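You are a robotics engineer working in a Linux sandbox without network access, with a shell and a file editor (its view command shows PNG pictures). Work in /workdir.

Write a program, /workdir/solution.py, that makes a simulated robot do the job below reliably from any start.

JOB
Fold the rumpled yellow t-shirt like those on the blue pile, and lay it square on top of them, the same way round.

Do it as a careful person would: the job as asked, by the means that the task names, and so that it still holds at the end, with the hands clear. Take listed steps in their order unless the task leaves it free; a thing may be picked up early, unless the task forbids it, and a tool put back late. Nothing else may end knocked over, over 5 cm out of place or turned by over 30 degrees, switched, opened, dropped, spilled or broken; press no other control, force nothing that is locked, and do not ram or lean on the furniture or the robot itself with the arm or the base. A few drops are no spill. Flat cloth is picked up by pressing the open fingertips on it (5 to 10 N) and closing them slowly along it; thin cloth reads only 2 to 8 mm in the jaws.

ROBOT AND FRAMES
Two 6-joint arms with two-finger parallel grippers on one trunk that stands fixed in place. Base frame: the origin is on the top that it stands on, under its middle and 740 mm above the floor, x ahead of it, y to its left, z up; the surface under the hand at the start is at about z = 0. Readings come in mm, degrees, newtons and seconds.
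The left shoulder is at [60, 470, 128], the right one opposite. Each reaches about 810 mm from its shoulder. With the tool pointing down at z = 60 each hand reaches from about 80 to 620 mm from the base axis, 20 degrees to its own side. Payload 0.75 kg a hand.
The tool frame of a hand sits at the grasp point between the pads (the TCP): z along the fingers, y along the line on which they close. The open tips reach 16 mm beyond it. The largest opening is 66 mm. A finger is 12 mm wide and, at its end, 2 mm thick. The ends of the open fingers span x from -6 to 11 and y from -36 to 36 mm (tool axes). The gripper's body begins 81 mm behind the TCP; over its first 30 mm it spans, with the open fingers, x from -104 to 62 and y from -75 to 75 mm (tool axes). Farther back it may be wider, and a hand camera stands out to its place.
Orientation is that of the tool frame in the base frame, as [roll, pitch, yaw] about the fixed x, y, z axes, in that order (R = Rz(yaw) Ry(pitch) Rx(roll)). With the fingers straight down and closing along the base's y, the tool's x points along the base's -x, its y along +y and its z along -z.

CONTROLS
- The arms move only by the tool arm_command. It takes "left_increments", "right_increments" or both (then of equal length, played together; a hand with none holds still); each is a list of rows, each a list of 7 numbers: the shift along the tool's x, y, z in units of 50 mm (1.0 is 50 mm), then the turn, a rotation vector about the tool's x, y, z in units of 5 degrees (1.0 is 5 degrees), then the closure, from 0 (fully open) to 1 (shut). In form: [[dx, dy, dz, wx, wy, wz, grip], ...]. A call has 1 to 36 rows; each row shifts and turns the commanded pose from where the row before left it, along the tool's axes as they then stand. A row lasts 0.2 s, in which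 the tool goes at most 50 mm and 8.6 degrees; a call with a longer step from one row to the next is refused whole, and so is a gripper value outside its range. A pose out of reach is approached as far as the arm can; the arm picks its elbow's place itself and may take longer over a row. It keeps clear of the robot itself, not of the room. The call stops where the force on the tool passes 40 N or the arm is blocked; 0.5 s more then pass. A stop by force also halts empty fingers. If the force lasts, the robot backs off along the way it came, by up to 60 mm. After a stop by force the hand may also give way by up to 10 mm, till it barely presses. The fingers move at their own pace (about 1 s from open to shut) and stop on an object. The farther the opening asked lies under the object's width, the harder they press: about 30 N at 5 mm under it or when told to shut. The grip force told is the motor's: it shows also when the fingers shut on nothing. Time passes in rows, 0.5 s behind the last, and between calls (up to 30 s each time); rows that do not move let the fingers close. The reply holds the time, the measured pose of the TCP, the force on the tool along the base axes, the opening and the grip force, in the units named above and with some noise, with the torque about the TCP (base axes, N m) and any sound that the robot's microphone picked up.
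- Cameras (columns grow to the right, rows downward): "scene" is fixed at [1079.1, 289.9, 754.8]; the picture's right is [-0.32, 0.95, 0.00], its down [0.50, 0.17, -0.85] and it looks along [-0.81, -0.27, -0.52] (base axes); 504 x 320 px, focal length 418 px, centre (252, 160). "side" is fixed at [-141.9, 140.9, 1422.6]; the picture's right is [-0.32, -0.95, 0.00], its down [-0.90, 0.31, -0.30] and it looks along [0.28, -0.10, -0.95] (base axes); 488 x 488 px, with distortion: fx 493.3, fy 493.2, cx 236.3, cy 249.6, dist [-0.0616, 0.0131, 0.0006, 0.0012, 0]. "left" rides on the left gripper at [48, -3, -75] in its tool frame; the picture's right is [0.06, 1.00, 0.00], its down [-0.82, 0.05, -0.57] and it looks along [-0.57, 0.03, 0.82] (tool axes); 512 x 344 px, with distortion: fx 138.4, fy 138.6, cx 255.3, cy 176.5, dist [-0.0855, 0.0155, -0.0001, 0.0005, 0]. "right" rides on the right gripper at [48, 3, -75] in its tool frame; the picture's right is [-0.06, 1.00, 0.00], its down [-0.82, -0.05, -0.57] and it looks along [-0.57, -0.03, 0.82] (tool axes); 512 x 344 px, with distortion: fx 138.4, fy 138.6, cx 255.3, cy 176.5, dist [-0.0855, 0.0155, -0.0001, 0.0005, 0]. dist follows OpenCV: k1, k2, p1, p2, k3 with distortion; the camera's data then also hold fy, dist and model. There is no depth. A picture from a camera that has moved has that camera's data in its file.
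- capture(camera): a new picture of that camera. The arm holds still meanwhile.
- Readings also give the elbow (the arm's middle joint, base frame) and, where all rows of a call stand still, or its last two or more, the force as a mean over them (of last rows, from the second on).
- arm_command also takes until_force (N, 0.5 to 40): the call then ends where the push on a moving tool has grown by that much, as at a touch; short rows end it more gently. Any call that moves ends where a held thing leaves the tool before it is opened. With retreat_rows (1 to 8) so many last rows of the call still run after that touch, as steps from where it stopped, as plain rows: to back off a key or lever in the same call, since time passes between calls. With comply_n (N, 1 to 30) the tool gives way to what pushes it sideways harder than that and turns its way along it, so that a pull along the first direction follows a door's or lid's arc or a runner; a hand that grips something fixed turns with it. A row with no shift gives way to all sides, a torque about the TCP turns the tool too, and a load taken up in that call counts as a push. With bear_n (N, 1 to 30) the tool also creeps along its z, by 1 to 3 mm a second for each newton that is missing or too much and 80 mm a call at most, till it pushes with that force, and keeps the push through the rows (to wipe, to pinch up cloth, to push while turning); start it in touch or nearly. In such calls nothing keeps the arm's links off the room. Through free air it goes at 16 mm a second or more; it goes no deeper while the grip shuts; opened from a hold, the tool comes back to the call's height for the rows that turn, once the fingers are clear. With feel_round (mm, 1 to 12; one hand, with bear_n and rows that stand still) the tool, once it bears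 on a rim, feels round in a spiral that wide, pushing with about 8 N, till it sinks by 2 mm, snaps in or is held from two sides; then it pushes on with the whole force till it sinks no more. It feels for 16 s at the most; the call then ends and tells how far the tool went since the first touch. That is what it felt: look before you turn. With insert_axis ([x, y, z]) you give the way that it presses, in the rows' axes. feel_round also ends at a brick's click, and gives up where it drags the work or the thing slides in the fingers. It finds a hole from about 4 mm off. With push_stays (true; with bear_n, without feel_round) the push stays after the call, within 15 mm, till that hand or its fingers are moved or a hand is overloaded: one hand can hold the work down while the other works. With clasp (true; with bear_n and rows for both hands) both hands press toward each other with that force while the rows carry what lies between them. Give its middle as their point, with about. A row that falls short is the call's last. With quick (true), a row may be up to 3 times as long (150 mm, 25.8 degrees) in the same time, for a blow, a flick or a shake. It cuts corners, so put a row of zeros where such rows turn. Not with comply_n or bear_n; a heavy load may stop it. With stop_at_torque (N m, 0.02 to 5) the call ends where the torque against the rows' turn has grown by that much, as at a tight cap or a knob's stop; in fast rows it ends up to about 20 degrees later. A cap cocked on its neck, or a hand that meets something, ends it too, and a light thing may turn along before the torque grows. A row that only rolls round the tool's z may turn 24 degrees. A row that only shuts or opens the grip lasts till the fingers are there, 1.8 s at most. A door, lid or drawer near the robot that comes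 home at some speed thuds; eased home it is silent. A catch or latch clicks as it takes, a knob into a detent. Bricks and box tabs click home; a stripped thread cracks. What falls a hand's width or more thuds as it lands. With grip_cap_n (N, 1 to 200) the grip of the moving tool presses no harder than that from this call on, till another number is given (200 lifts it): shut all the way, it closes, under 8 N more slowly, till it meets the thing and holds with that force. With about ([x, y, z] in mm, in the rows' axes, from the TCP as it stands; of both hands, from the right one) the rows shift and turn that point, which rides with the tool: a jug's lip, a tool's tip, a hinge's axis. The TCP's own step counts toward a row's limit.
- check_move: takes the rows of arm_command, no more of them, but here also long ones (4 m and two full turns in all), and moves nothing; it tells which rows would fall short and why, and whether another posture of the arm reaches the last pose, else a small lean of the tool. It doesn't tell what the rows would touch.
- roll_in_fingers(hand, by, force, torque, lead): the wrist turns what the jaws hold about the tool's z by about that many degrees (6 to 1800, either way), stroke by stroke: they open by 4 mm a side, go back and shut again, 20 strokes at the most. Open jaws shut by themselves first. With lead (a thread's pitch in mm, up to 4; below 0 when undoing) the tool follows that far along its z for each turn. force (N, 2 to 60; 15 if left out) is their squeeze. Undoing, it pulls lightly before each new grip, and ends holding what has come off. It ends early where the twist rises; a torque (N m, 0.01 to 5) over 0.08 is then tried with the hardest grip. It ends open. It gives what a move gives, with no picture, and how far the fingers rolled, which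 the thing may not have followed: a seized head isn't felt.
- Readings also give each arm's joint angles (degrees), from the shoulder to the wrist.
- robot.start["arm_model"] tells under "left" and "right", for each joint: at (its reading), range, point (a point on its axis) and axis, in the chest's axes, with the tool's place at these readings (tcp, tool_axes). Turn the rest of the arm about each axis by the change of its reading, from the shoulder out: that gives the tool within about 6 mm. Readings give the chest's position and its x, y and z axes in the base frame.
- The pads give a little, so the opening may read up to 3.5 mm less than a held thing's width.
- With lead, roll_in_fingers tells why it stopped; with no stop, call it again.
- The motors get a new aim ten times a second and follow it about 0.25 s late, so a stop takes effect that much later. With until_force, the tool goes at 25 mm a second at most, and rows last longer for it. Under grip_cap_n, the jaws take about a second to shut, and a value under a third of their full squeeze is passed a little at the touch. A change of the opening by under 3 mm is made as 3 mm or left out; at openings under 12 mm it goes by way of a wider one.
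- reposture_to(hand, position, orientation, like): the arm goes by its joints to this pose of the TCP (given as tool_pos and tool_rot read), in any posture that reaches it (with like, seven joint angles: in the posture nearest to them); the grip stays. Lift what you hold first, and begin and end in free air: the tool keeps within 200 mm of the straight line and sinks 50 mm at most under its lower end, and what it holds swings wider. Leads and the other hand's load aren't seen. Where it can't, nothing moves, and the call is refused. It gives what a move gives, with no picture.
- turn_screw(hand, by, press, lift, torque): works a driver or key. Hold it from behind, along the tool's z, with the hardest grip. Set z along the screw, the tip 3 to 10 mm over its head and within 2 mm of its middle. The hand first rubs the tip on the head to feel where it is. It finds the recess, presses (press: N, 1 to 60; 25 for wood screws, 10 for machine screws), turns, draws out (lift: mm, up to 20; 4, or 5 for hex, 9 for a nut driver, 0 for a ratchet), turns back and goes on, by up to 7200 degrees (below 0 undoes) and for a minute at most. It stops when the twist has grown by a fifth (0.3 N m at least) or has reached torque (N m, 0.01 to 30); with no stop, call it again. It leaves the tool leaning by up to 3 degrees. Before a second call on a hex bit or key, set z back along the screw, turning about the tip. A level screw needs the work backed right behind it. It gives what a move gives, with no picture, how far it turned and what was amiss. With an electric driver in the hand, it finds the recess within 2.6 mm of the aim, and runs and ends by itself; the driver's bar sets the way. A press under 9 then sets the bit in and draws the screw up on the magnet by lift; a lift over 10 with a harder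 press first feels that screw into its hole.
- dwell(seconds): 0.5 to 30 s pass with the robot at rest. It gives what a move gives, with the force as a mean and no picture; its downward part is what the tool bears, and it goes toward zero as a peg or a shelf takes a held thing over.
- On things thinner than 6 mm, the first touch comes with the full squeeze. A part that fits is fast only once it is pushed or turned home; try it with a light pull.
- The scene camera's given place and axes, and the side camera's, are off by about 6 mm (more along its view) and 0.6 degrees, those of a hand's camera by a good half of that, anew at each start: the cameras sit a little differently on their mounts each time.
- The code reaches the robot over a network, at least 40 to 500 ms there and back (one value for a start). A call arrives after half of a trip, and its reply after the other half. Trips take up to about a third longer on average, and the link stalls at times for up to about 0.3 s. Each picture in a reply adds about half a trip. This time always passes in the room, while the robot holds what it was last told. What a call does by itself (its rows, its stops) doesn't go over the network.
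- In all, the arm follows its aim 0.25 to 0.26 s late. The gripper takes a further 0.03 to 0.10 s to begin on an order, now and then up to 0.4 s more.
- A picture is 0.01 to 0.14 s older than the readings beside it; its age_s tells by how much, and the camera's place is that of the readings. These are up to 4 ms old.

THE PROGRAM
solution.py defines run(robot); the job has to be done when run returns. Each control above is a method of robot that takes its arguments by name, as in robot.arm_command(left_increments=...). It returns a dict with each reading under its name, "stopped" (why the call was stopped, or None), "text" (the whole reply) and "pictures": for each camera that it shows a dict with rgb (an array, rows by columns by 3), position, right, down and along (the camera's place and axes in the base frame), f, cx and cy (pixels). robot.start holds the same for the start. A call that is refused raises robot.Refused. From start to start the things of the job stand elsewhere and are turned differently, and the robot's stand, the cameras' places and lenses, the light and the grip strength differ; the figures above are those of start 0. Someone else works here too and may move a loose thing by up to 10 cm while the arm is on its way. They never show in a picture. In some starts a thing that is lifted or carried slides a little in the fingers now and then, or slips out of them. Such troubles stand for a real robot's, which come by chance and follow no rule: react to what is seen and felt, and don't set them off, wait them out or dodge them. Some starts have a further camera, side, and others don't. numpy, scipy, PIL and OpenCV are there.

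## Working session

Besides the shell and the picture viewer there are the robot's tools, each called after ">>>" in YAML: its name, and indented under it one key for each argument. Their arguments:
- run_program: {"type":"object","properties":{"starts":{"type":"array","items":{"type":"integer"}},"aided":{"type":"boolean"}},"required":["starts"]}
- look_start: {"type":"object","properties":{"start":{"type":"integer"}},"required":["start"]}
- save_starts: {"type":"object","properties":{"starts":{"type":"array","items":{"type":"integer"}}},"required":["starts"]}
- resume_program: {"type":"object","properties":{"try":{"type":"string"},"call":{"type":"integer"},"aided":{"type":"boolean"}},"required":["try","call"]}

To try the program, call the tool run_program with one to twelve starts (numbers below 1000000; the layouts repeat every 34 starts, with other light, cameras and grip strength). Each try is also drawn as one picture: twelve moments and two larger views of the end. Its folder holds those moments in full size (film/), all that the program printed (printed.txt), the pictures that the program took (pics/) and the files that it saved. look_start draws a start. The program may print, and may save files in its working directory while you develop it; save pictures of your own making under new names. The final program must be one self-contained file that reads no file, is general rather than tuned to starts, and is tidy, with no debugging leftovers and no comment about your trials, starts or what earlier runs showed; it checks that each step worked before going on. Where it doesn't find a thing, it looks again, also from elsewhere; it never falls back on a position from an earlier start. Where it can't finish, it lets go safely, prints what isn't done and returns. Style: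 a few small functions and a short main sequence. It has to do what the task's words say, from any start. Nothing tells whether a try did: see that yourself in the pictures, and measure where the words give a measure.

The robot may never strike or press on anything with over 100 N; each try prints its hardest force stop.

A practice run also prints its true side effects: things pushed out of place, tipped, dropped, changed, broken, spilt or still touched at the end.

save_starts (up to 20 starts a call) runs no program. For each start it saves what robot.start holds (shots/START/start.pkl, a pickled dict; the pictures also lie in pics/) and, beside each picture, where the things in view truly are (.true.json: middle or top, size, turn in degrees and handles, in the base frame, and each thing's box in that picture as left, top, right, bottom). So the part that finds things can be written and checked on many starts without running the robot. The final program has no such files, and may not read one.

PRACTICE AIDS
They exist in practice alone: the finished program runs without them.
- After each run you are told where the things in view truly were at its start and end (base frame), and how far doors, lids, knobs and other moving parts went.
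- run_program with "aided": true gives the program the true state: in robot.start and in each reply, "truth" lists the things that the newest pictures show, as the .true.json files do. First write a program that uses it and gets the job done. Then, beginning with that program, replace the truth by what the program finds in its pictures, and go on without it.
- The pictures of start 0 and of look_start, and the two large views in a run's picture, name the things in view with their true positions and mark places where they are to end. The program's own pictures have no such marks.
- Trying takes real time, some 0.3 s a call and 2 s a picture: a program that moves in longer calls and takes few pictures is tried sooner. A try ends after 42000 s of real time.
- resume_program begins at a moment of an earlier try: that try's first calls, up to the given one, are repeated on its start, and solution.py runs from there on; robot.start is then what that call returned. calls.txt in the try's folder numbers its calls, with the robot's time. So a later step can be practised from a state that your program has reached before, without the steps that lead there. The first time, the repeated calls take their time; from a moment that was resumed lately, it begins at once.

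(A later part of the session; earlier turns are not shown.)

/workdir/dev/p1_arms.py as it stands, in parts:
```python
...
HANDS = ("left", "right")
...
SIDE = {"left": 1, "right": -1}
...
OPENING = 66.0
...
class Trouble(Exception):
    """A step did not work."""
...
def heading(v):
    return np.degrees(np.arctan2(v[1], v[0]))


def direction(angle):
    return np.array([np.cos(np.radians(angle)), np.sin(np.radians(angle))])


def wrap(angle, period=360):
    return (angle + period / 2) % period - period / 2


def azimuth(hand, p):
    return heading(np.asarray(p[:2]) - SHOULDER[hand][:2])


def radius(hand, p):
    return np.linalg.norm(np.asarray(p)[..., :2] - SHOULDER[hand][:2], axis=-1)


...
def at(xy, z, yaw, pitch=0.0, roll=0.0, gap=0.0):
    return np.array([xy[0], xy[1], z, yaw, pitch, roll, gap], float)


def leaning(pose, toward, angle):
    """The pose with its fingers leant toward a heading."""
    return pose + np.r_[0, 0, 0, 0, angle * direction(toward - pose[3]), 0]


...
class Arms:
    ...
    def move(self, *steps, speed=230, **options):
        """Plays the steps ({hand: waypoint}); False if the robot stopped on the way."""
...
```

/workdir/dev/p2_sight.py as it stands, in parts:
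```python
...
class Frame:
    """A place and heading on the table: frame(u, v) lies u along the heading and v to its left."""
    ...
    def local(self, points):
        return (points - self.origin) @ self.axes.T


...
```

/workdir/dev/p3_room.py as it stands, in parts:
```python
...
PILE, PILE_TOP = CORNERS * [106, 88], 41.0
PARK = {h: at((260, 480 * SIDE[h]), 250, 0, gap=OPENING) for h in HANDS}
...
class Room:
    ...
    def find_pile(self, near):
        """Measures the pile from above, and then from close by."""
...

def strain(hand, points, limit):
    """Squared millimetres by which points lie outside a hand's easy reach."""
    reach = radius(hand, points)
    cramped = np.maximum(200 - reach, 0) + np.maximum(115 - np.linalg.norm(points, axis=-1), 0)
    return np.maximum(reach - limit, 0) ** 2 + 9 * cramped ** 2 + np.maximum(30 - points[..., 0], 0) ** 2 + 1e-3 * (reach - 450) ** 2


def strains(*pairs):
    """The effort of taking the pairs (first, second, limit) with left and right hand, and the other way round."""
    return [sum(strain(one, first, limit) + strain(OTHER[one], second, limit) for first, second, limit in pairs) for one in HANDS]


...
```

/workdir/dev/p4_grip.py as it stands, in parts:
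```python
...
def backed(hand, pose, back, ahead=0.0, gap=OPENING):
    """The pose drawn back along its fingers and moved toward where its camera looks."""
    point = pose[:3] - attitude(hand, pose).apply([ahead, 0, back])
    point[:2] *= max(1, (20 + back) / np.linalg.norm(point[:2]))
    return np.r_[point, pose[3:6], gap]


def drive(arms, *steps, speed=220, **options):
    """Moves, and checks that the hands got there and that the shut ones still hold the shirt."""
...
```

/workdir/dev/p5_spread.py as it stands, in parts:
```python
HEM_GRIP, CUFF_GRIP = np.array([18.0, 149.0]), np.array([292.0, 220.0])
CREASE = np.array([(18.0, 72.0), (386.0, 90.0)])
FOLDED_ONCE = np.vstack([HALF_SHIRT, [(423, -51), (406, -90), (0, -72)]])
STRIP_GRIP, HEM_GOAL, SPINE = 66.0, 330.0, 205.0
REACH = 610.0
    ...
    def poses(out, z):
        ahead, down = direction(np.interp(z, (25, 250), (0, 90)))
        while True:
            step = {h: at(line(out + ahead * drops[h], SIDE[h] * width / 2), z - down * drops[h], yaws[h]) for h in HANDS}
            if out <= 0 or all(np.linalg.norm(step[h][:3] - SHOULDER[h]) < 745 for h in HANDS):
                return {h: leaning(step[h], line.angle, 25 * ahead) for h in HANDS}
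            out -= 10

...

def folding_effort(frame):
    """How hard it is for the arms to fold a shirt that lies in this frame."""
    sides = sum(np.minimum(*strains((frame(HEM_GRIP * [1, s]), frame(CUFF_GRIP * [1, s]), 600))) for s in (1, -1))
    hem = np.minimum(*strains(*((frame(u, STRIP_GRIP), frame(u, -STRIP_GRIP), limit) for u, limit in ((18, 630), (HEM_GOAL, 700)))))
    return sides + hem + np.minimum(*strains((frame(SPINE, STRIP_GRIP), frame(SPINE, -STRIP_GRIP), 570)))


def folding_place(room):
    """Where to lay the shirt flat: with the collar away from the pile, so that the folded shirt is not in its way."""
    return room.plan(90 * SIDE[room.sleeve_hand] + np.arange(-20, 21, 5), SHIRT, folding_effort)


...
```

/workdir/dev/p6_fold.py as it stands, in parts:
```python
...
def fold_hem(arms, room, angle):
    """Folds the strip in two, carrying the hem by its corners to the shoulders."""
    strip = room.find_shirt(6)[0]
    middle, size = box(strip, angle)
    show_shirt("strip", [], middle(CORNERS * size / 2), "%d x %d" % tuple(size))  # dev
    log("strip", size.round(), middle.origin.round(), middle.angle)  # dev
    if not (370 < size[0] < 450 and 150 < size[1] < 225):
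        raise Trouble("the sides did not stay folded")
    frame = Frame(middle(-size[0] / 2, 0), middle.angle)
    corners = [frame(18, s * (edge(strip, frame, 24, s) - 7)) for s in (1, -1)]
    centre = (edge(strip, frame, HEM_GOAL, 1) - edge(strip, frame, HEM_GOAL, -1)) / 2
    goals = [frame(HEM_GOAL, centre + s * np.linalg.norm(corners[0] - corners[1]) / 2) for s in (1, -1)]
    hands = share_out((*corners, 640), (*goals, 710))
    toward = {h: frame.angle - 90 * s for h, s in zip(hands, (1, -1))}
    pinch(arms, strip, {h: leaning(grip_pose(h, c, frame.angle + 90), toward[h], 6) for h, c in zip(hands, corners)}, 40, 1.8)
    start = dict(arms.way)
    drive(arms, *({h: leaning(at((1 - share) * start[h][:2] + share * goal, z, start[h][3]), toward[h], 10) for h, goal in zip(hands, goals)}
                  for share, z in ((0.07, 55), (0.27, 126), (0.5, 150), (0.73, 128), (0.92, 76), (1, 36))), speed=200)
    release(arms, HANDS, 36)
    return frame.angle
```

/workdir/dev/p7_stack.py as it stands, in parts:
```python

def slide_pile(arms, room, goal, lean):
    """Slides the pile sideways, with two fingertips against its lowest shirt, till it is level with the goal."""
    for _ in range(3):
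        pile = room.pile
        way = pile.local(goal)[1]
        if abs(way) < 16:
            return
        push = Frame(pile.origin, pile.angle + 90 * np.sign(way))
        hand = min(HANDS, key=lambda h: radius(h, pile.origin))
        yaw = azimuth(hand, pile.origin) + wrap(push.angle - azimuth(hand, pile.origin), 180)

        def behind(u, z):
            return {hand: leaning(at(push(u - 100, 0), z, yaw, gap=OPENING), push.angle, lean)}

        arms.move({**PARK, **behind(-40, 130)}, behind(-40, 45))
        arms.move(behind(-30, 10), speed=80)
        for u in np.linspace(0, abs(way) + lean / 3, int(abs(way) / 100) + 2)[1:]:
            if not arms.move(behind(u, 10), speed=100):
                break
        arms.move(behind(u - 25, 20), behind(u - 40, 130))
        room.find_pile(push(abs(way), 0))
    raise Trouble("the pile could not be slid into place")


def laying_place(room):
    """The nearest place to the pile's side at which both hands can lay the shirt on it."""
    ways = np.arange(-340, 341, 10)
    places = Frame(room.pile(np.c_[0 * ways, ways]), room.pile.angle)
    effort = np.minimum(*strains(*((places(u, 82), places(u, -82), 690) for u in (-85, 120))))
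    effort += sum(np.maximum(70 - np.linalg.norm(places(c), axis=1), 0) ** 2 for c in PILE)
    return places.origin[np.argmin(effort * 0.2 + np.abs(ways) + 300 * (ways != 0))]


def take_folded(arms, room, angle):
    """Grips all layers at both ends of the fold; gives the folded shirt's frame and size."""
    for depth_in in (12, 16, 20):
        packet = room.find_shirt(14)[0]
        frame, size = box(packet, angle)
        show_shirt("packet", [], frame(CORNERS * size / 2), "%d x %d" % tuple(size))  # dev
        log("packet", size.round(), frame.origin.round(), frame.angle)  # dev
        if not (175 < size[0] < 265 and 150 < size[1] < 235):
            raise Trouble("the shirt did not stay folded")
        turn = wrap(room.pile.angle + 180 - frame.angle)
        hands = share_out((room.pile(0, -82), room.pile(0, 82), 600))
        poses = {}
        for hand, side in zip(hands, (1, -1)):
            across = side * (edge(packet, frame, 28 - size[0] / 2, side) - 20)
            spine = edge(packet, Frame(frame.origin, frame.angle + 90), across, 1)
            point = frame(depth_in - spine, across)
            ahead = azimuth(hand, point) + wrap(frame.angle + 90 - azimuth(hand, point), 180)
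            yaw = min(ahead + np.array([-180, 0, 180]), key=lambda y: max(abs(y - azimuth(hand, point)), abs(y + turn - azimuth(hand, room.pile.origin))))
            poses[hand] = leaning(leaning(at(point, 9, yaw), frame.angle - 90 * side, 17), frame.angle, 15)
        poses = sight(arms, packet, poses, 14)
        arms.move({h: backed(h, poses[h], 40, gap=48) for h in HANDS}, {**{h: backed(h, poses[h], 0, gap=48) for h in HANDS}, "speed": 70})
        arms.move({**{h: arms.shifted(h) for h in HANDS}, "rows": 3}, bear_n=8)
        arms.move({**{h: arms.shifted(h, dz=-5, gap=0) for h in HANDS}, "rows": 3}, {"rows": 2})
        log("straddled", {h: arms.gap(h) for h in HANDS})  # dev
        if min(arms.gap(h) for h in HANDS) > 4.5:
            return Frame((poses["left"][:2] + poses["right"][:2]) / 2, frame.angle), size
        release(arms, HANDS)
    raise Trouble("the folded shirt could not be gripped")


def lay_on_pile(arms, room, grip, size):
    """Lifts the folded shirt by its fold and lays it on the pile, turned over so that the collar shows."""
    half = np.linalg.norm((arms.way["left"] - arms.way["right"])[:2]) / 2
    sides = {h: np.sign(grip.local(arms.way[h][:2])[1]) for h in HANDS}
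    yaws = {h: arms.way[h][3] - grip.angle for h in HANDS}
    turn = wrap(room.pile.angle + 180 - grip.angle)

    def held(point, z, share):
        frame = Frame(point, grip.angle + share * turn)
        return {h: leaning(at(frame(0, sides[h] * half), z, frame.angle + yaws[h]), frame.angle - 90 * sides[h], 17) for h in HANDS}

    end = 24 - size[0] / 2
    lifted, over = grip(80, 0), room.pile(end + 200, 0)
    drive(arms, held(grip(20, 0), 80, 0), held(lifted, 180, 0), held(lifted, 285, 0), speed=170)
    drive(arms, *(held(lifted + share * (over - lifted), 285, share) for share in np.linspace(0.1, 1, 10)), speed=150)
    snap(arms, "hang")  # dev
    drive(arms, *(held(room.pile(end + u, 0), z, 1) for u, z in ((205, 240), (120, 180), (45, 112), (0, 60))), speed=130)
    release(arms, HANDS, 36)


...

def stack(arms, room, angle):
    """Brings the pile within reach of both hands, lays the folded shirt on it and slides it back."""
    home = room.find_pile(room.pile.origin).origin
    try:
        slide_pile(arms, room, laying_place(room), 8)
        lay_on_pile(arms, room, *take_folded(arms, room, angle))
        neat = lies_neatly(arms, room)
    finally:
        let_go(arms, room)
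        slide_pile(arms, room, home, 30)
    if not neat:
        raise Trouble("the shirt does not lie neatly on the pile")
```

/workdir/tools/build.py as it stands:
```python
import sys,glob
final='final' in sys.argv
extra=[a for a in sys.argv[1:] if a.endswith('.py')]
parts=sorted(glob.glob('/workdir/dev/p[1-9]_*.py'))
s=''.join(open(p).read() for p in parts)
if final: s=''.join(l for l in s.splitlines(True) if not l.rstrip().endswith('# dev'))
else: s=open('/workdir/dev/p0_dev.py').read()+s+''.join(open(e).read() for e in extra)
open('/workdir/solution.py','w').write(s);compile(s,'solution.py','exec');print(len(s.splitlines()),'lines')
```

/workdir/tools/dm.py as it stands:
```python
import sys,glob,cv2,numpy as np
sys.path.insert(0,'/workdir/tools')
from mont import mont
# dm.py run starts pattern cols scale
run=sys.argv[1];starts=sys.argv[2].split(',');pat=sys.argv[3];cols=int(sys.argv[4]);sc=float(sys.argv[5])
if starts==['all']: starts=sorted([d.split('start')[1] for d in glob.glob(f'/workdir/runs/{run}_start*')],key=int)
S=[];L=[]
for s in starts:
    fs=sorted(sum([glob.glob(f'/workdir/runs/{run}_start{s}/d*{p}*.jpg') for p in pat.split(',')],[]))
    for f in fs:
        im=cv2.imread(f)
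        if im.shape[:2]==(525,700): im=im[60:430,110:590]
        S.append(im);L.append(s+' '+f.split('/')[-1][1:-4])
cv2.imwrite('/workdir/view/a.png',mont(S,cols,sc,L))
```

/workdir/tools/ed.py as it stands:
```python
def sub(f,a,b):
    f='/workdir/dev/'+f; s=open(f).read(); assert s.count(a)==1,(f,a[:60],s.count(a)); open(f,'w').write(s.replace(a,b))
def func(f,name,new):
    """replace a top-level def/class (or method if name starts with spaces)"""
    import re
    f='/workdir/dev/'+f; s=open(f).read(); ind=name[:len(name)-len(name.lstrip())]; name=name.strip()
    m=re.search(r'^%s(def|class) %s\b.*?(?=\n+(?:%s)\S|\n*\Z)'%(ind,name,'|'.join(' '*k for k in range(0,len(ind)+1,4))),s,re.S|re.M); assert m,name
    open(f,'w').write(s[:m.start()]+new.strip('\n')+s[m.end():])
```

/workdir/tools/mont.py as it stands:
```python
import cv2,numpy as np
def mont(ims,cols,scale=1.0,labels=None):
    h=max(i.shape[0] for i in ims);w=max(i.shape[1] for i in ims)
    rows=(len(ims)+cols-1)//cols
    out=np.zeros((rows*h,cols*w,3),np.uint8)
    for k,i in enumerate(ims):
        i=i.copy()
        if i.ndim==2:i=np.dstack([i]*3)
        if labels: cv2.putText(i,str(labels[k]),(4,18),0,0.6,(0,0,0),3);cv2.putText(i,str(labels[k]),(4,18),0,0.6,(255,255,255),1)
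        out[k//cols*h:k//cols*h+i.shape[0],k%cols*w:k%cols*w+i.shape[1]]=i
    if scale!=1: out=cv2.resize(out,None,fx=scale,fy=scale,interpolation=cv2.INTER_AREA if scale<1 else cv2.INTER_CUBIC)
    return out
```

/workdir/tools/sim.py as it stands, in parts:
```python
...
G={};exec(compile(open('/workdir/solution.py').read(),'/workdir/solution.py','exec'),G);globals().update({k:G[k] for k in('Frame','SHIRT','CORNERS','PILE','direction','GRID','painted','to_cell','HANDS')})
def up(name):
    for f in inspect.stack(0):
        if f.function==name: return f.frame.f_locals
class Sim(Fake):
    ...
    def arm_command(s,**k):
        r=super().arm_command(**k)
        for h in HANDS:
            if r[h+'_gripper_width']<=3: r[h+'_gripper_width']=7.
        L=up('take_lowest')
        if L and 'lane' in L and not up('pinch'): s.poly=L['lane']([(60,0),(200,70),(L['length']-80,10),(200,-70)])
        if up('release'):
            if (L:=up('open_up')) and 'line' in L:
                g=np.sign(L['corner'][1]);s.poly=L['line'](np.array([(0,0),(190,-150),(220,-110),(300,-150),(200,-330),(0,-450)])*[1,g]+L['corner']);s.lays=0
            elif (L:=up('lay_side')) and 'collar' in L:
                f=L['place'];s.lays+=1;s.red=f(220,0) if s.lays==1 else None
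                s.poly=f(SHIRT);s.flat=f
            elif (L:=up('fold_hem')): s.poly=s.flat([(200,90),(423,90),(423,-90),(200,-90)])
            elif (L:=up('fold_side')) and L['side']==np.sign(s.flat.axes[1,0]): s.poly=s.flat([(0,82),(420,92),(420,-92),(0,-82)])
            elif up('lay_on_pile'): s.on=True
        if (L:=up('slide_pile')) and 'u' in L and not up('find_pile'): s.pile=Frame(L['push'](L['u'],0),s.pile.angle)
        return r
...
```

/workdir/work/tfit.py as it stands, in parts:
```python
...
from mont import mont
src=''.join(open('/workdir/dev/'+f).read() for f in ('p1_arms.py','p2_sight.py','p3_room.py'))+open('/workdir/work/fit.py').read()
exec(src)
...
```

```bash
cd /workdir && python - <<'E'
s=open('tools/sim.py').read()
s=s.replace("""(L:=up('lay_side')) and 'collar' in L:""","""(L:=up('lay_side')) and 'line' in L:""")
s=s.replace("""            elif (L:=up('fold_hem'))""","""            elif (L:=up('turn_over')) and 'line' in L: s.red=None;s.poly=s.flat(G['FOLDED_ONCE']*[1,L['room'].far])
            elif (L:=up('fold_hem'))""")
open('tools/sim.py','w').write(s)
E
python tools/build.py && (python tools/sim.py 2 > /tmp/a.txt 2>&1 & python tools/sim.py 17 > /tmp/b.txt 2>&1; wait; python tools/sim.py 3 | tail -22; cat /tmp/a.txt /tmp/b.txt)
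```

```text
1068 lines
 packet [225. 182.] [ 235. -209.] -90.0
 straddled {'left': 7.0, 'right': 7.0}
 TROUBLE the right hand cannot reach [ 36.  42. 285.]
 plan [237.5 100. ] -90 1366
 print 0
 state side  0 41
 plan [ 387.5 -125. ] -90 20
 plan [262.5  50. ] -90 470
 span 437.8489632697484
 plan [ 200. -300.] 15 534
 print 0
 state side  2 74
 print 239
 state 0.995 up 5 0 [238. 101.] -90.0
 crease [152, 155, 158]
 print 0
 state 0.995 down 5 1 [238. 100.] -90.0
 crease [70, 78, 85]
 print 0
 strip [422. 182.] [ 238. -110.] -90.0
Not done: the right hand cannot reach [ 36.  42. 285.].
3 t=347
 pile [ 486. -441.] [ 486. -441.] 47 None None
 plan [ 225. -175.] 85 323
 print 0
 state side  0 27
 plan [237.5  62.5] -90 88
 plan [262.5 -62.5] 90 199
 span 440.1740164356975
 plan [75. 50.] 10 310
 print 0
 state side  2 75
 merged 1 [0. 0.]
 print 257
 state 0.994 up 10 0 [ 225. -175.] 85.0
 crease [154, 154, 163]
 merged 1 [0. 0.]
 print 0
 state 0.992 down 8 1 [ 225. -176.] 85.0
 crease [71, 78, 85]
 print 0
 strip [421. 182.] [244.  34.] 84.64418029785156
 pile [ 485. -441.] [ 485. -441.] 46 None None
 pile [ 248. -207.] [ 248. -207.] 46 None None
 print 0
 packet [225. 182.] [260. 134.] 84.87181091308594
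 straddled {'left': 7.0, 'right': 7.0}
 laid [ 1. -1.] [209. 184.] 0 {}
 pile [ 495. -447.] [ 500. -444.] 46 None None
The shirt is folded and lies on the pile.
2 t=229
 pile [440. 344.] [440. 344.] 136 None None
 plan [200.  187.5] -80 360
 print 0
 state side  0 27
 plan [237.5 -62.5] 90 88
 plan [262.5  62.5] -90 199
 span 437.8489632697484
 plan [ 75. -50.] -10 305
 print 0
 state side  2 75
 print 222
 state 0.995 up 9 0 [201. 188.] -80.0
 crease [153, 155, 162]
 print 0
 state 0.997 down 9 1 [201. 188.] -80.0
 crease [69, 77, 85]
 print 0
 strip [422. 182.] [234. -20.] -79.38034534454346
 pile [440. 344.] [440. 344.] 136 None None
 pile [296. 187.] [296. 187.] 136 None None
 print 0
 packet [227. 183.] [ 251. -120.] -79.91940116882324
 straddled {'left': 7.0, 'right': 7.0}
 laid [-2. -0.] [207. 185.] 0 {}
 pile [452. 347.] [457. 345.] 136 None None
The shirt is folded and lies on the pile.
17 t=217
```

```bash
cd /workdir && python - <<'E'
import sys; sys.path.insert(0,'tools')
from ed import *
func('p3_room.py','strain','''
def strain(hand, points, limit):
    """Squared millimetres by which points lie outside a hand's easy reach."""
    reach, x = radius(hand, points), points[..., 0]
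    cramped = np.maximum(200 - reach, 0) + np.maximum(115 - np.where(points[..., 1] * SIDE[hand] < 0, x, np.linalg.norm(points, axis=-1)), 0)
    return np.maximum(reach - limit, 0) ** 2 + 9 * cramped ** 2 + np.maximum(30 - x, 0) ** 2 + 1e-3 * (reach - 450) ** 2
''')
func('p7_stack.py','slide_pile','''
def slide_pile(arms, room, goal, lean):
    """Slides the pile to a goal that lies along or across it, with two fingertips against its lowest shirt."""
    for _ in range(4):
        pile = room.pile
        angle = pile.angle + 90 * round(heading(pile.local(goal)) / 90)
        way = (goal - pile.origin) @ direction(angle)
        if way < 20:
            return
        push = Frame(pile.origin - direction(angle) * (np.abs(direction(angle - pile.angle)) @ PILE[0] + 11), angle)
        hand = min(HANDS, key=lambda h: strain(h, push.origin, 620) + strain(h, push(way, 0), 620))
        yaw = azimuth(hand, pile.origin) + wrap(angle - azimuth(hand, pile.origin), 180)

        def behind(u, z):
            return {hand: leaning(at(push(u, 0), z, yaw, gap=OPENING), angle, lean)}

        drive(arms, {**PARK, **behind(-40, 130)}, behind(-40, 45))
        drive(arms, behind(-30, 10), speed=80)
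        for u in np.linspace(0, way, int(way / 100) + 2)[1:]:
            if not arms.move(behind(u, 10), speed=100):
                break
        arms.move(behind(u - 25, 20), behind(u - 40, 130))
        room.find_pile(pile.origin + u * direction(angle))
    raise Trouble("the pile could not be slid into place")
''')
func('p7_stack.py','laying_place','''
def laying_place(room, packet):
    """The nearest place along or across the pile, clear of the folded shirt, at which both hands can lay that on it."""
    ways = np.array([step * axis for step in range(-340, 341, 10) for axis in np.eye(2)])
    places = Frame(room.pile(ways), room.pile.angle)
    effort = np.minimum(*strains(*((places(u, 78), places(u, -78), 700) for u in (-85, 150))))
    for corner in PILE:
        effort += np.maximum(70 - np.linalg.norm(places(corner), axis=1), 0) ** 2
        effort += np.maximum(150 - np.linalg.norm(places(corner) - packet, axis=1), 0) ** 2
    return places.origin[np.argmin(effort * 0.2 + np.abs(ways).sum(1) + 300 * ways.any(1))]
''')
sub('p7_stack.py','''    end = 24 - size[0] / 2
    lifted, over = grip(80, 0), room.pile(end + 200, 0)
''','''    end, length = 24 - size[0] / 2, size[0] - 12
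    lifted, over = grip(80, 0), room.pile(end + length + 30, 0)
''')
sub('p7_stack.py','''    drive(arms, *(held(room.pile(end + u, 0), z, 1) for u, z in ((205, 240), (120, 180), (45, 112), (0, 60))), speed=130)''',
'''    path = length * np.array([(1.14, 1.07), (1, 0.93), (0.6, 0.66), (0.22, 0.32), (0, 0.09)])
    drive(arms, *(held(room.pile(end + u, 0), PILE_TOP + z, 1) for u, z in path), speed=130)''')
sub('p7_stack.py','laying_place(room), 8)','laying_place(room, packet.origin), 8)')
sub('p7_stack.py','def stack(arms, room, angle)','def stack(arms, room, packet)')
sub('p7_stack.py','*take_folded(arms, room, angle))','*take_folded(arms, room, packet.angle))')
sub('p7_stack.py','        arms.move({h: backed(h, poses[h], 40, gap=48)','        drive(arms, {h: backed(h, poses[h], 40, gap=48)')
sub('p6_fold.py','    return frame.angle\n','    return Frame(frame(size[0] - 112, 0), frame.angle)\n')
sub('p6_fold.py','carrying the hem by its corners to the shoulders."""','carrying the hem by its corners to the shoulders; gives where it then lies."""')
sub('p5_spread.py','66.0, 330.0, 205.0','66.0, 310.0, 200.0')
func('p5_spread.py','folding_effort','''
def folding_effort(frame, far):
    """How hard it is for the arms to fold a shirt that lies in this frame."""
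    lines = [(HEM_GRIP, CUFF_GRIP), (HEM_GRIP * [1, -1], (340, -180)), CREASE * [1, -1]]
    sides = sum(np.minimum(*strains((*(frame(np.multiply(p, [1, far])) for p in line), 600))) for line in lines)
    hem = np.minimum(*strains(*((frame(u, STRIP_GRIP), frame(u, -STRIP_GRIP), limit) for u, limit in ((18, 630), (HEM_GOAL, 700)))))
    return sides + hem + np.minimum(*strains((frame(SPINE, STRIP_GRIP), frame(SPINE, -STRIP_GRIP), 570)))
''')
sub('p5_spread.py','SHIRT, folding_effort)','SHIRT, lambda f: folding_effort(f, room.far))')
s=open('tools/sim.py').read()
s=s.replace("s.pile=Frame(L['push'](L['u'],0),s.pile.angle)","s.pile=Frame(L['pile'].origin+L['u']*direction(L['angle']),s.pile.angle)")
open('tools/sim.py','w').write(s)
E
python tools/build.py && (for p in "2 17" "3 4" "0 13"; do set -- $p; python tools/sim.py $1 > /tmp/a.txt 2>&1 & python tools/sim.py $2 > /tmp/b.txt 2>&1; wait; cat /tmp/a.txt /tmp/b.txt | grep -v "print\|state\|merged\|crease\|span\|strad" | tr '\n' ';'; echo; done)
```

```text
1073 lines
 pile [ 486. -441.] [ 486. -441.] 47 None None; plan [ 212.5 -175. ] 85 258; plan [237.5  62.5] -90 88; plan [262.5 -62.5] 90 199; plan [75. 50.] 10 310; strip [421. 182.] [232.  34.] 84.95755004882812; pile [ 485. -441.] [ 485. -441.] 46 None None; pile [ 258. -217.] [ 258. -217.] 46 None None; packet [225. 183.] [247. 133.] 84.64418029785156; laid [2. 1.] [207. 185.] 0 {}; pile [ 491. -439.] [ 494. -439.] 47 None None;The shirt is folded and lies on the pile.;2 t=228; pile [440. 344.] [440. 344.] 136 None None; plan [212.5 187.5] -85 367; plan [237.5 -62.5] 90 88; plan [262.5  62.5] -90 199; plan [ 75. -50.] -10 305; strip [423. 183.] [229. -22.] -84.5076756477356; pile [440. 344.] [440. 344.] 136 None None; pile [282. 176.] [282. 176.] 136 None None; packet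 [225. 183.] [ 237. -123.] -85.23635816574097; laid [-1. -0.] [213. 187.] 0 {}; pile [442. 341.] [447. 339.] 136 None None;The shirt is folded and lies on the pile.;17 t=216;
 pile [118. 204.] [118. 204.] -179 None None; plan [225. 100.] -90 796; plan [ 387.5 -125. ] -90 20; plan [262.5  50. ] -90 460; plan [ 200. -300.] 15 534; strip [422. 182.] [ 225. -110.] -90.0; pile [118. 204.] [118. 204.] -179 None None; pile [278. 208.] [278. 208.] -179 None None; packet [225. 182.] [ 222. -209.] -90.0; laid [0. 0.] [221. 185.] 0 {}; pile [118. 203.] [120. 201.] -178 None None;The shirt is folded and lies on the pile.;3 t=216; pile [513. 414.] [513. 414.] 136 None None; plan [212.5 187.5] -85 367; plan [237.5 -62.5] 90 88; plan [262.5  62.5] -90 199; plan [ 75. -50.] -10 305; strip [423. 182.] [229. -22.] -84.80557107925415; pile [513. 414.] [513. 414.] 136 None None; pile [292. 181.] [292. 181.] 136 None None; packet [225. 182.] [ 235. -120.] -84.95754861831665; laid [-3. -0.] [209. 186.] 0 {}; pile [520. 411.] [520. 411.] 136 None None;The shirt is folded and lies on the pile.;4 t=221;
 pile [ 414. -370.] [ 414. -370.] 46 None None; plan [ 212.5 -175. ] 85 258; plan [237.5  62.5] -90 88; plan [262.5 -62.5] 90 199; plan [75. 50.] 10 310; strip [420. 182.] [234.  35.] 85.03025817871094; pile [ 414. -370.] [ 414. -370.] 46 None None; pile [ 267. -221.] [ 267. -221.] 46 None None; packet [223. 182.] [252. 137.] 85.03025817871094; laid [3. 1.] [206. 184.] 0 {}; pile [ 417. -366.] [ 422. -366.] 46 None None;The shirt is folded and lies on the pile.;0 t=220; pile [ 415. -370.] [ 415. -370.] 46 None None; plan [ 212.5 -175. ] 85 258; plan [237.5  62.5] -90 88; plan [262.5 -62.5] 90 199; plan [75. 50.] 10 310; strip [422. 182.] [230.  34.] 84.80557250976562; pile [ 415. -370.] [ 415. -370.]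 46 None None; pile [ 268. -221.] [ 268. -221.] 46 None None; packet [225. 182.] [238. 134.] 84.50768280029297; laid [3. 1.] [207. 184.] 1 {}; pile [ 418. -367.] [ 423. -364.] 46 None None;The shirt is folded and lies on the pile.;13 t=220;
```

>>> resume_program:
  try: "008_start119"
  call: 39
  aided: true

```text
start 119: the program ran to its end; ended at 318 s after 115 calls; force stops 0; side effects: none; picture: runs/037_start119/film.png
truly, at the start (base frame, mm): yellow t-shirt middle [202.0, 60.0, 28.0], its own corners (two of the hem, then the upper outer ends) [[222.0, -2.0, 2.0], [278.0, 71.0, 2.0], [284.0, 111.0, 1.0], [158.0, -23.0, 1.0]], the middle of its top edge [162.0, 154.0, 2.0], 20% lying open; folded blue t-shirt middle [441.0, 344.0, 31.0], turned 46.0 degrees; folded blue t-shirt middle [448.0, 349.0, 10.0], turned 44.0 degrees; sale sign middle [262.0, 587.0, 71.0], turned 45.0 degrees
truly, at the end (base frame, mm): yellow t-shirt middle [448.0, 335.0, 59.0], its own corners (two of the hem, then the upper outer ends) [[379.0, 390.0, 43.0], [453.0, 381.0, 49.0], [438.0, 360.0, 51.0], [440.0, 436.0, 57.0]], the middle of its top edge [387.0, 443.0, 43.0], 25% lying open; sale sign middle [262.0, 587.0, 71.0], turned 45.0 degrees; folded blue t-shirt middle [430.0, 339.0, 31.0], turned 39.0 degrees; folded blue t-shirt middle [429.0, 339.0, 10.0], turned 35.0 degrees
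The shirt is folded and lies on the pile.
```

```bash
cd /workdir; grep -v " t=\|saved" runs/037*/log.txt | cut -c1-200; python tools/dm.py 037 all state,hang,strip,packet,laid,end 4 1.0
```

```text
[  775] pile [439. 341.] [439. 341.] 135 [441.0, 344.0, 31.0] 46.0
[  775] plan [237.5 162.5] -90 198
[  778] merged 1 [-2.5 12.5]
[  780] merged 2 [25.  12.5]
[  781] print 0
[  783] merged 1 [-2.5 12.5]
[  785] merged 2 [25.  12.5]
[  785] print 0
[  785] state 0.98 down 16 0 [302. 212.] -97.0
[  785] truth [[141.0, 227.0, 12.0], [453.0, 186.0, 2.0], [503.0, -155.0, -3.0], [33.0, -86.0, 14.0]] [250.0, -200.0, 3.0] 0.95 16.0
[  785] crease [151, 151, 132]
[  788] truth [[141.0, 227.0, 12.0], [453.0, 186.0, 2.0], [503.0, -155.0, -3.0], [33.0, -86.0, 14.0]] [250.0, -200.0, 3.0] 0.95 16.0
[  789] truth [[141.0, 227.0, 12.0], [453.0, 186.0, 2.0], [503.0, -155.0, -3.0], [33.0, -86.0, 14.0]] [250.0, -200.0, 3.0] 0.95 16.0
[  789] sight {'left': array([-2.5, -5. ]), 'right': array([ -7.5, -12.5])}
[  838] closed {'left': 3.4, 'right': 5.8}
[  920] merged 1 [-5.  12.5]
[  922] merged 2 [27.5 10. ]
[  922] print 110
[  923] state 0.974 up 17 1 [247. 174.] -94.0
[  923] truth [[392.0, 163.0, 2.0], [243.0, 163.0, 15.0], [308.0, -181.0, 11.0], [458.0, -186.0, 6.0]] [209.0, -251.0, 2.0] 0.73 22.0
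[  923] crease [81, 78, 77]
[  926] truth [[392.0, 163.0, 2.0], [243.0, 163.0, 15.0], [308.0, -181.0, 11.0], [458.0, -186.0, 6.0]] [209.0, -251.0, 2.0] 0.73 22.0
[  926] truth [[392.0, 163.0, 2.0], [243.0, 163.0, 15.0], [308.0, -181.0, 11.0], [458.0, -186.0, 6.0]] [209.0, -251.0, 2.0] 0.73 22.0
[  926] sight {'left': array([-5. , -2.5]), 'right': array([ -7.5, -12.5])}
[  988] closed {'left': 7.0, 'right': 3.6}
[ 1090] merged 1 [-5.  12.5]
[ 1092] merged 2 [25. 10.]
[ 1093] print 0
[ 1093] state 0.964 down 29 2 [244. 165.] -94.0
[ 1093] truth [[253.0, 158.0, 7.0], [385.0, 152.0, 2.0], [458.0, -182.0, 9.0], [300.0, -192.0, 13.0]] [216.0, -260.0, 2.0] 0.73 21.0
[ 1093] crease [73, 78, 78]
[ 1096] truth [[253.0, 158.0, 7.0], [385.0, 152.0, 2.0], [458.0, -182.0, 9.0], [300.0, -192.0, 13.0]] [216.0, -260.0, 2.0] 0.73 21.0
[ 1097] truth [[253.0, 158.0, 7.0], [385.0, 152.0, 2.0], [458.0, -182.0, 9.0], [300.0, -192.0, 13.0]] [216.0, -260.0, 2.0] 0.73 21.0
[ 1097] sight {'left': array([-2.5, -2.5]), 'right': array([-10., -10.])}
[ 1122] closed {'left': 2.7, 'right': 2.5}
[ 1172] print 0
[ 1172] truth [[254.0, 161.0, 16.0], [270.0, 160.0, 21.0], [258.0, -148.0, 39.0], [306.0, -185.0, 15.0]] [230.0, -254.0, 2.0] 0.47 45.0
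[ 1172] strip [424. 165.] [238. -39.] -92.24574279785156
[ 1176] truth [[254.0, 161.0, 16.0], [270.0, 160.0, 21.0], [258.0, -148.0, 39.0], [306.0, -185.0, 15.0]] [230.0, -254.0, 2.0] 0.47 45.0
[ 1177] truth [[254.0, 161.0, 16.0], [270.0, 160.0, 21.0], [258.0, -148.0, 39.0], [306.0, -185.0, 15.0]] [230.0, -254.0, 2.0] 0.47 45.0
[ 1177] sight {'left': array([-5. , -2.5]), 'right': array([  0. , -17.5])}
[ 1214] closed {'left': 3.8, 'right': 2.3}
[ 1268] pile [440. 340.] [440. 340.] 135 [441.0, 344.0, 31.0] 46.0
[ 1285] pile [274. 168.] [274. 168.] 137 [277.0, 168.0, 31.0] 49.0
[ 1288] print 0
[ 1288] truth [[249.0, -112.0, 49.0], [264.0, -129.0, 51.0], [254.0, -156.0, 17.0], [307.0, -185.0, 13.0]] [228.0, -254.0, 2.0] 0.26 61.0
[ 1288] packet [226. 171.] [ 235. -139.] -94.28914642333984
[ 1291] truth [[249.0, -112.0, 49.0], [264.0, -129.0, 51.0], [254.0, -156.0, 17.0], [307.0, -185.0, 13.0]] [228.0, -254.0, 2.0] 0.26 61.0
[ 1292] truth [[249.0, -112.0, 49.0], [264.0, -129.0, 51.0], [254.0, -156.0, 17.0], [307.0, -185.0, 13.0]] [228.0, -254.0, 2.0] 0.26 61.0
[ 1292] sight {'left': array([-7.5, -5. ]), 'right': array([ -5. , -17.5])}
[ 1334] straddled {'left': 9.2, 'right': 7.0}
[ 1517] laid [-1. -6.] [226. 171.] -6 {'shirt': {'name': 'yellow t-shirt', 'centre': [294.0, 165.0, 59.0], 'corners': [[146.0, 194.0, 47.0], [299.0, 50.0, 55.0], [414.0, 147.0, 73.0], [252.0, 301.0, 3
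[ 1564] pile [442. 322.] [452. 322.] 126 [440.0, 323.0, 31.0] 43.0
[ 1582] pile [433. 337.] [443. 337.] 122 [430.0, 339.0, 31.0] 39.0
```

View /workdir/view/a.png

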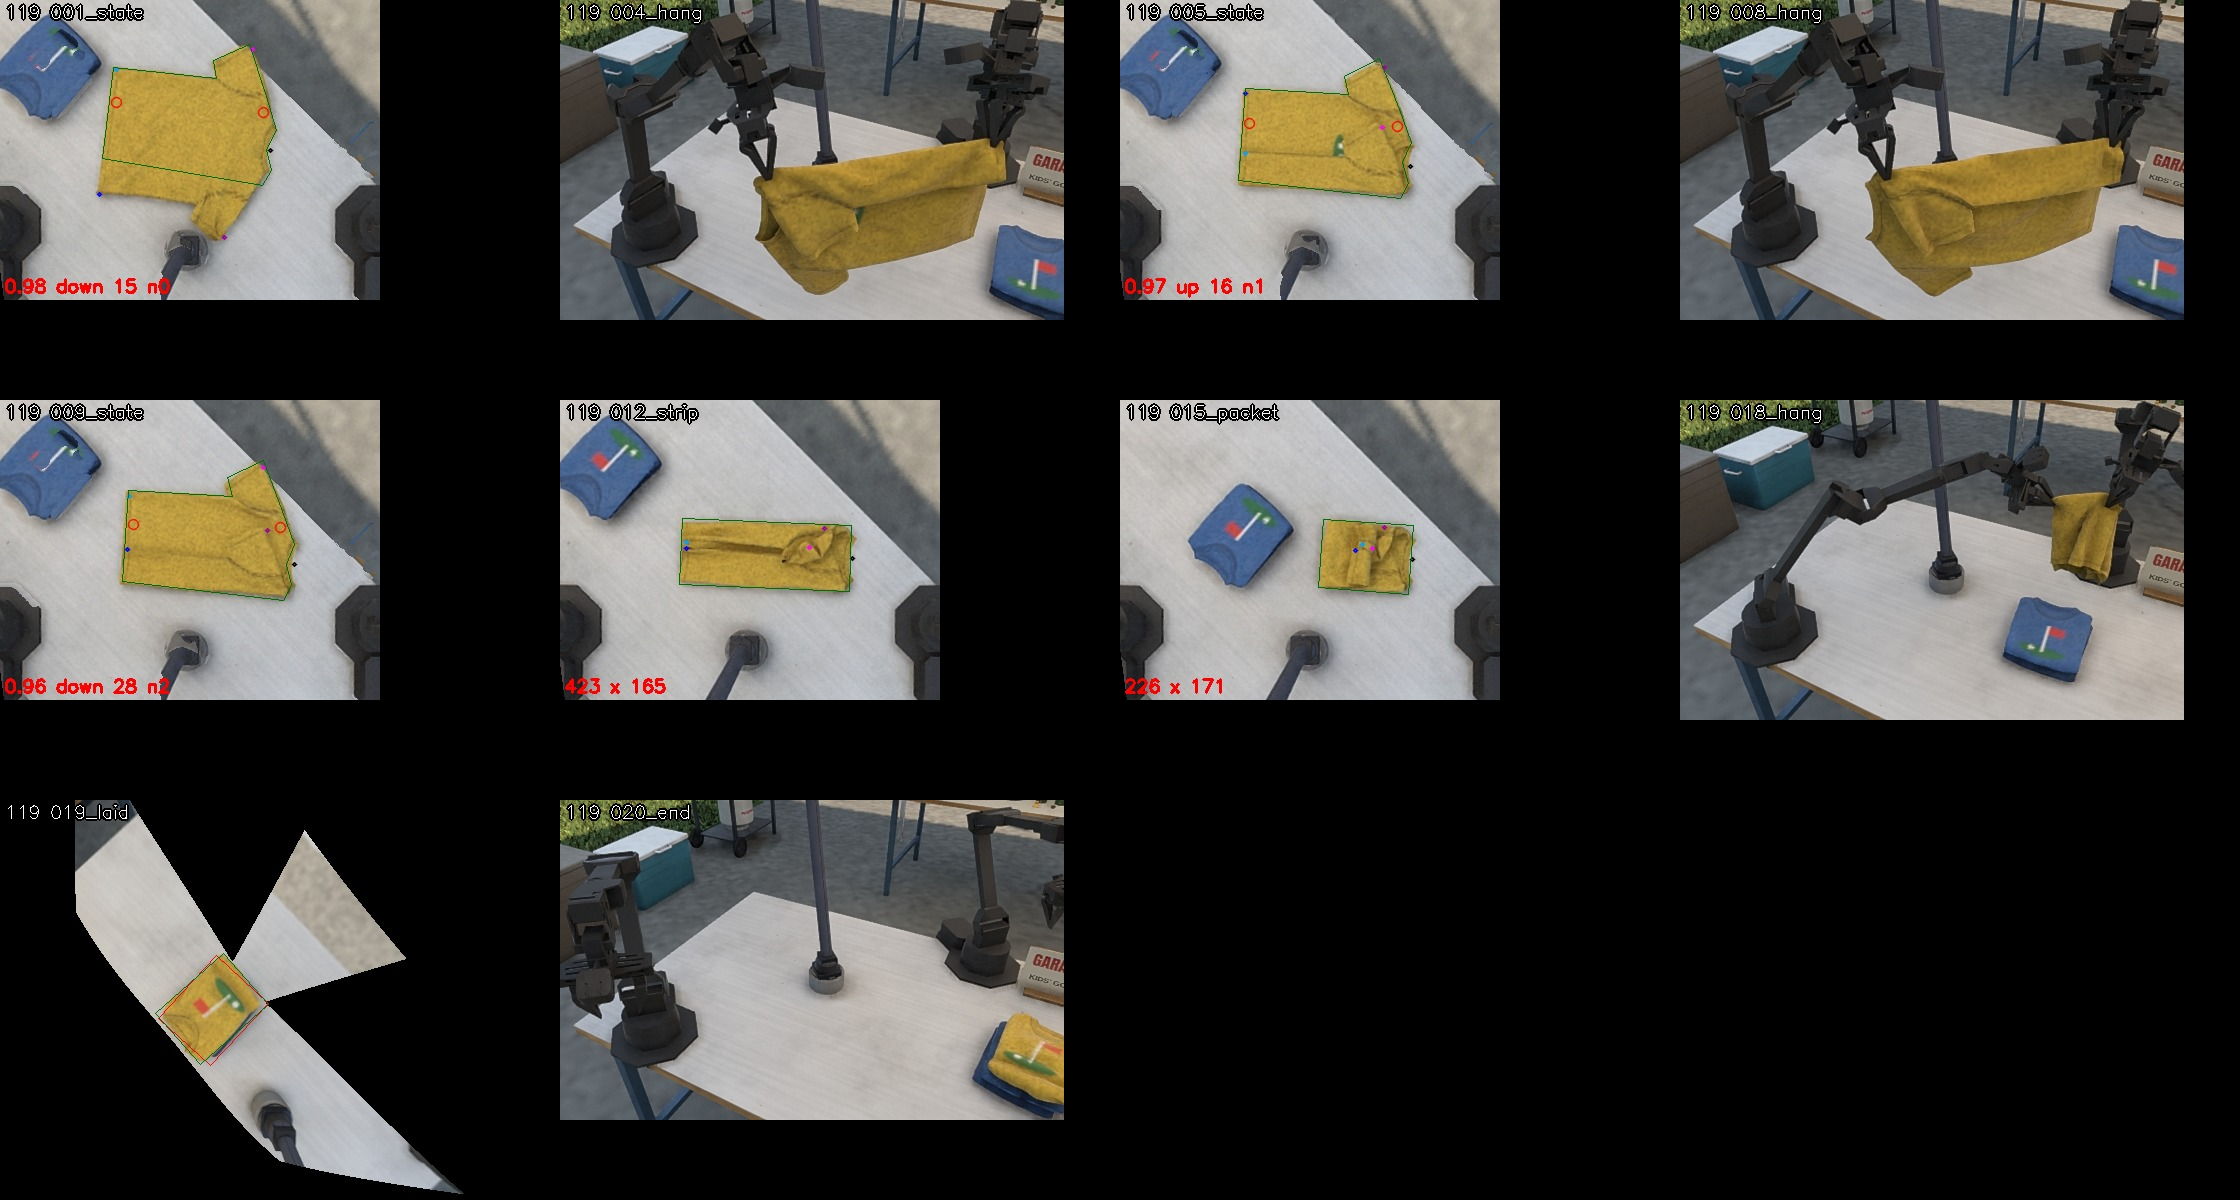

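```bash
cd /workdir; ls runs/037*/ runs/037*/pics runs/037*/film | tr '\n' ' '; grep "laid \[" runs/037*/log.txt | cut -c1-1500; cat tools/zoom.py; tail -50 runs/037*/calls.txt | cut -c1-100
```

```text
runs/037_start119/: calls.txt d001_state.jpg d002_sight.jpg d003_sight.jpg d004_hang.jpg d005_state.jpg d006_sight.jpg d007_sight.jpg d008_hang.jpg d009_state.jpg d010_sight.jpg d011_sight.jpg d012_strip.jpg d013_sight.jpg d014_sight.jpg d015_packet.jpg d016_sight.jpg d017_sight.jpg d018_hang.jpg d019_laid.jpg d020_end.jpg film film.png log.txt pics printed.txt solution.py  runs/037_start119/film: 00_0s.png 01_23s.png 02_54s.png 03_78s.png 04_104s.png 05_121s.png 06_153s.png 07_174s.png 08_197s.png 09_236s.png 10_286s.png 11_318s.png  runs/037_start119/pics: 052_side.json 052_side.png 053_side.json 053_side.png 054_scene.json 054_scene.png 056_left.json 056_left.png 057_right.json 057_right.png 060_left.json 060_left.png 061_right.json 061_right.png 063_left.json 063_left.png 066_left.json 066_left.png 068_side.json 068_side.png 069_scene.json 069_scene.png 071_right.json 071_right.png 073_side.json 073_side.png 074_scene.json 074_scene.png 076_right.json 076_right.png 079_left.json 079_left.png 080_right.json 080_right.png 085_scene.json 085_scene.png 090_side.json 090_side.png 091_scene.json 091_scene.png 093_right.json 093_right.png 095_left.json 095_left.png 096_right.json 096_right.png 102_scene.json 102_scene.png 107_side.json 107_side.png 108_scene.json 108_scene.png 110_right.json 110_right.png 112_left.json 112_left.png 113_right.json 113_right.png 121_side.json 121_side.png 123_left.json 123_left.png 124_right.json 124_right.png 131_left.json 131_left.png 133_left.json 133_left.png 142_left.json 142_left.png 145_left.json 145_left.png 147_side.json 147_side.png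 149_left.json 149_left.png 150_right.json 150_right.png 157_scene.json 157_scene.png 161_left.json 161_left.png 170_left.json 170_left.png 173_left.json 173_left.png 179_left.json 179_left.png 181_left.json 181_left.png 183_scene.json 183_scene.png [ 1517] laid [-1. -6.] [226. 171.] -6 {'shirt': {'name': 'yellow t-shirt', 'centre': [294.0, 165.0, 59.0], 'corners': [[146.0, 194.0, 47.0], [299.0, 50.0, 55.0], [414.0, 147.0, 73.0], [252.0, 301.0, 34.0]], 'top_z': 85.0, 'own_corners': [[216.0, 208.0, 43.0], [291.0, 212.0, 49.0], [280.0, 189.0, 51.0], [269.0, 264.0, 57.0]], 'lies_open': 0.25, 'neck': [216.0, 261.0, 43.0]}, 'pile': {'name': 'folded blue t-shirt', 'centre': [277.0, 168.0, 31.0], 'size': [189.0, 229.0, 21.0], 'yaw': 49.0, 'tilt': 0, 'foot_top_z': [21.0, 42.0]}}
import cv2,sys,numpy as np
# zoom.py out scale file:x0,y0,x1,y1 ...
S=[]
for a in sys.argv[2:]:
    f,b=a.split(':');x0,y0,x1,y1=map(int,b.split(','));im=cv2.imread(f)[y0:y1,x0:x1]
    k=float(sys.argv[1])/im.shape[0];S.append(cv2.resize(im,None,fx=k,fy=k,interpolation=cv2.INTER_CUBIC)[:int(sys.argv[1])-1])
cv2.imwrite('/workdir/view/a.png',np.hstack(S))
105 225.0 s arm_command
106 228.5 s arm_command
107 228.9 s capture
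108 230.7 s arm_command
109 231.1 s capture
110 234.6 s arm_command
111 236.1 s arm_command
112 238.2 s arm_command
113 240.0 s arm_command
114 241.8 s arm_command
115 243.5 s arm_command
116 247.2 s arm_command
117 247.7 s capture
118 249.5 s arm_command
119 249.8 s capture
120 252.7 s arm_command
121 253.1 s capture
122 257.1 s arm_command
123 257.5 s capture
124 258.1 s capture
125 260.3 s arm_command
126 261.8 s arm_command
127 263.7 s arm_command
128 266.8 s arm_command
129 271.7 s arm_command
130 272.1 s capture
131 276.4 s arm_command
132 278.3 s arm_command
133 282.0 s arm_command
134 282.4 s capture
135 286.5 s arm_command
136 288.0 s arm_command
137 290.1 s arm_command
138 292.0 s arm_command
139 293.9 s arm_command
140 295.6 s arm_command
141 299.8 s arm_command
142 300.2 s capture
143 302.0 s arm_command
144 302.4 s capture
145 305.1 s arm_command
146 306.6 s arm_command
147 308.1 s arm_command
148 310.0 s arm_command
149 312.2 s arm_command
150 312.6 s capture
151 314.4 s arm_command
152 314.8 s capture
153 317.4 s arm_command
154 317.8 s capture
```

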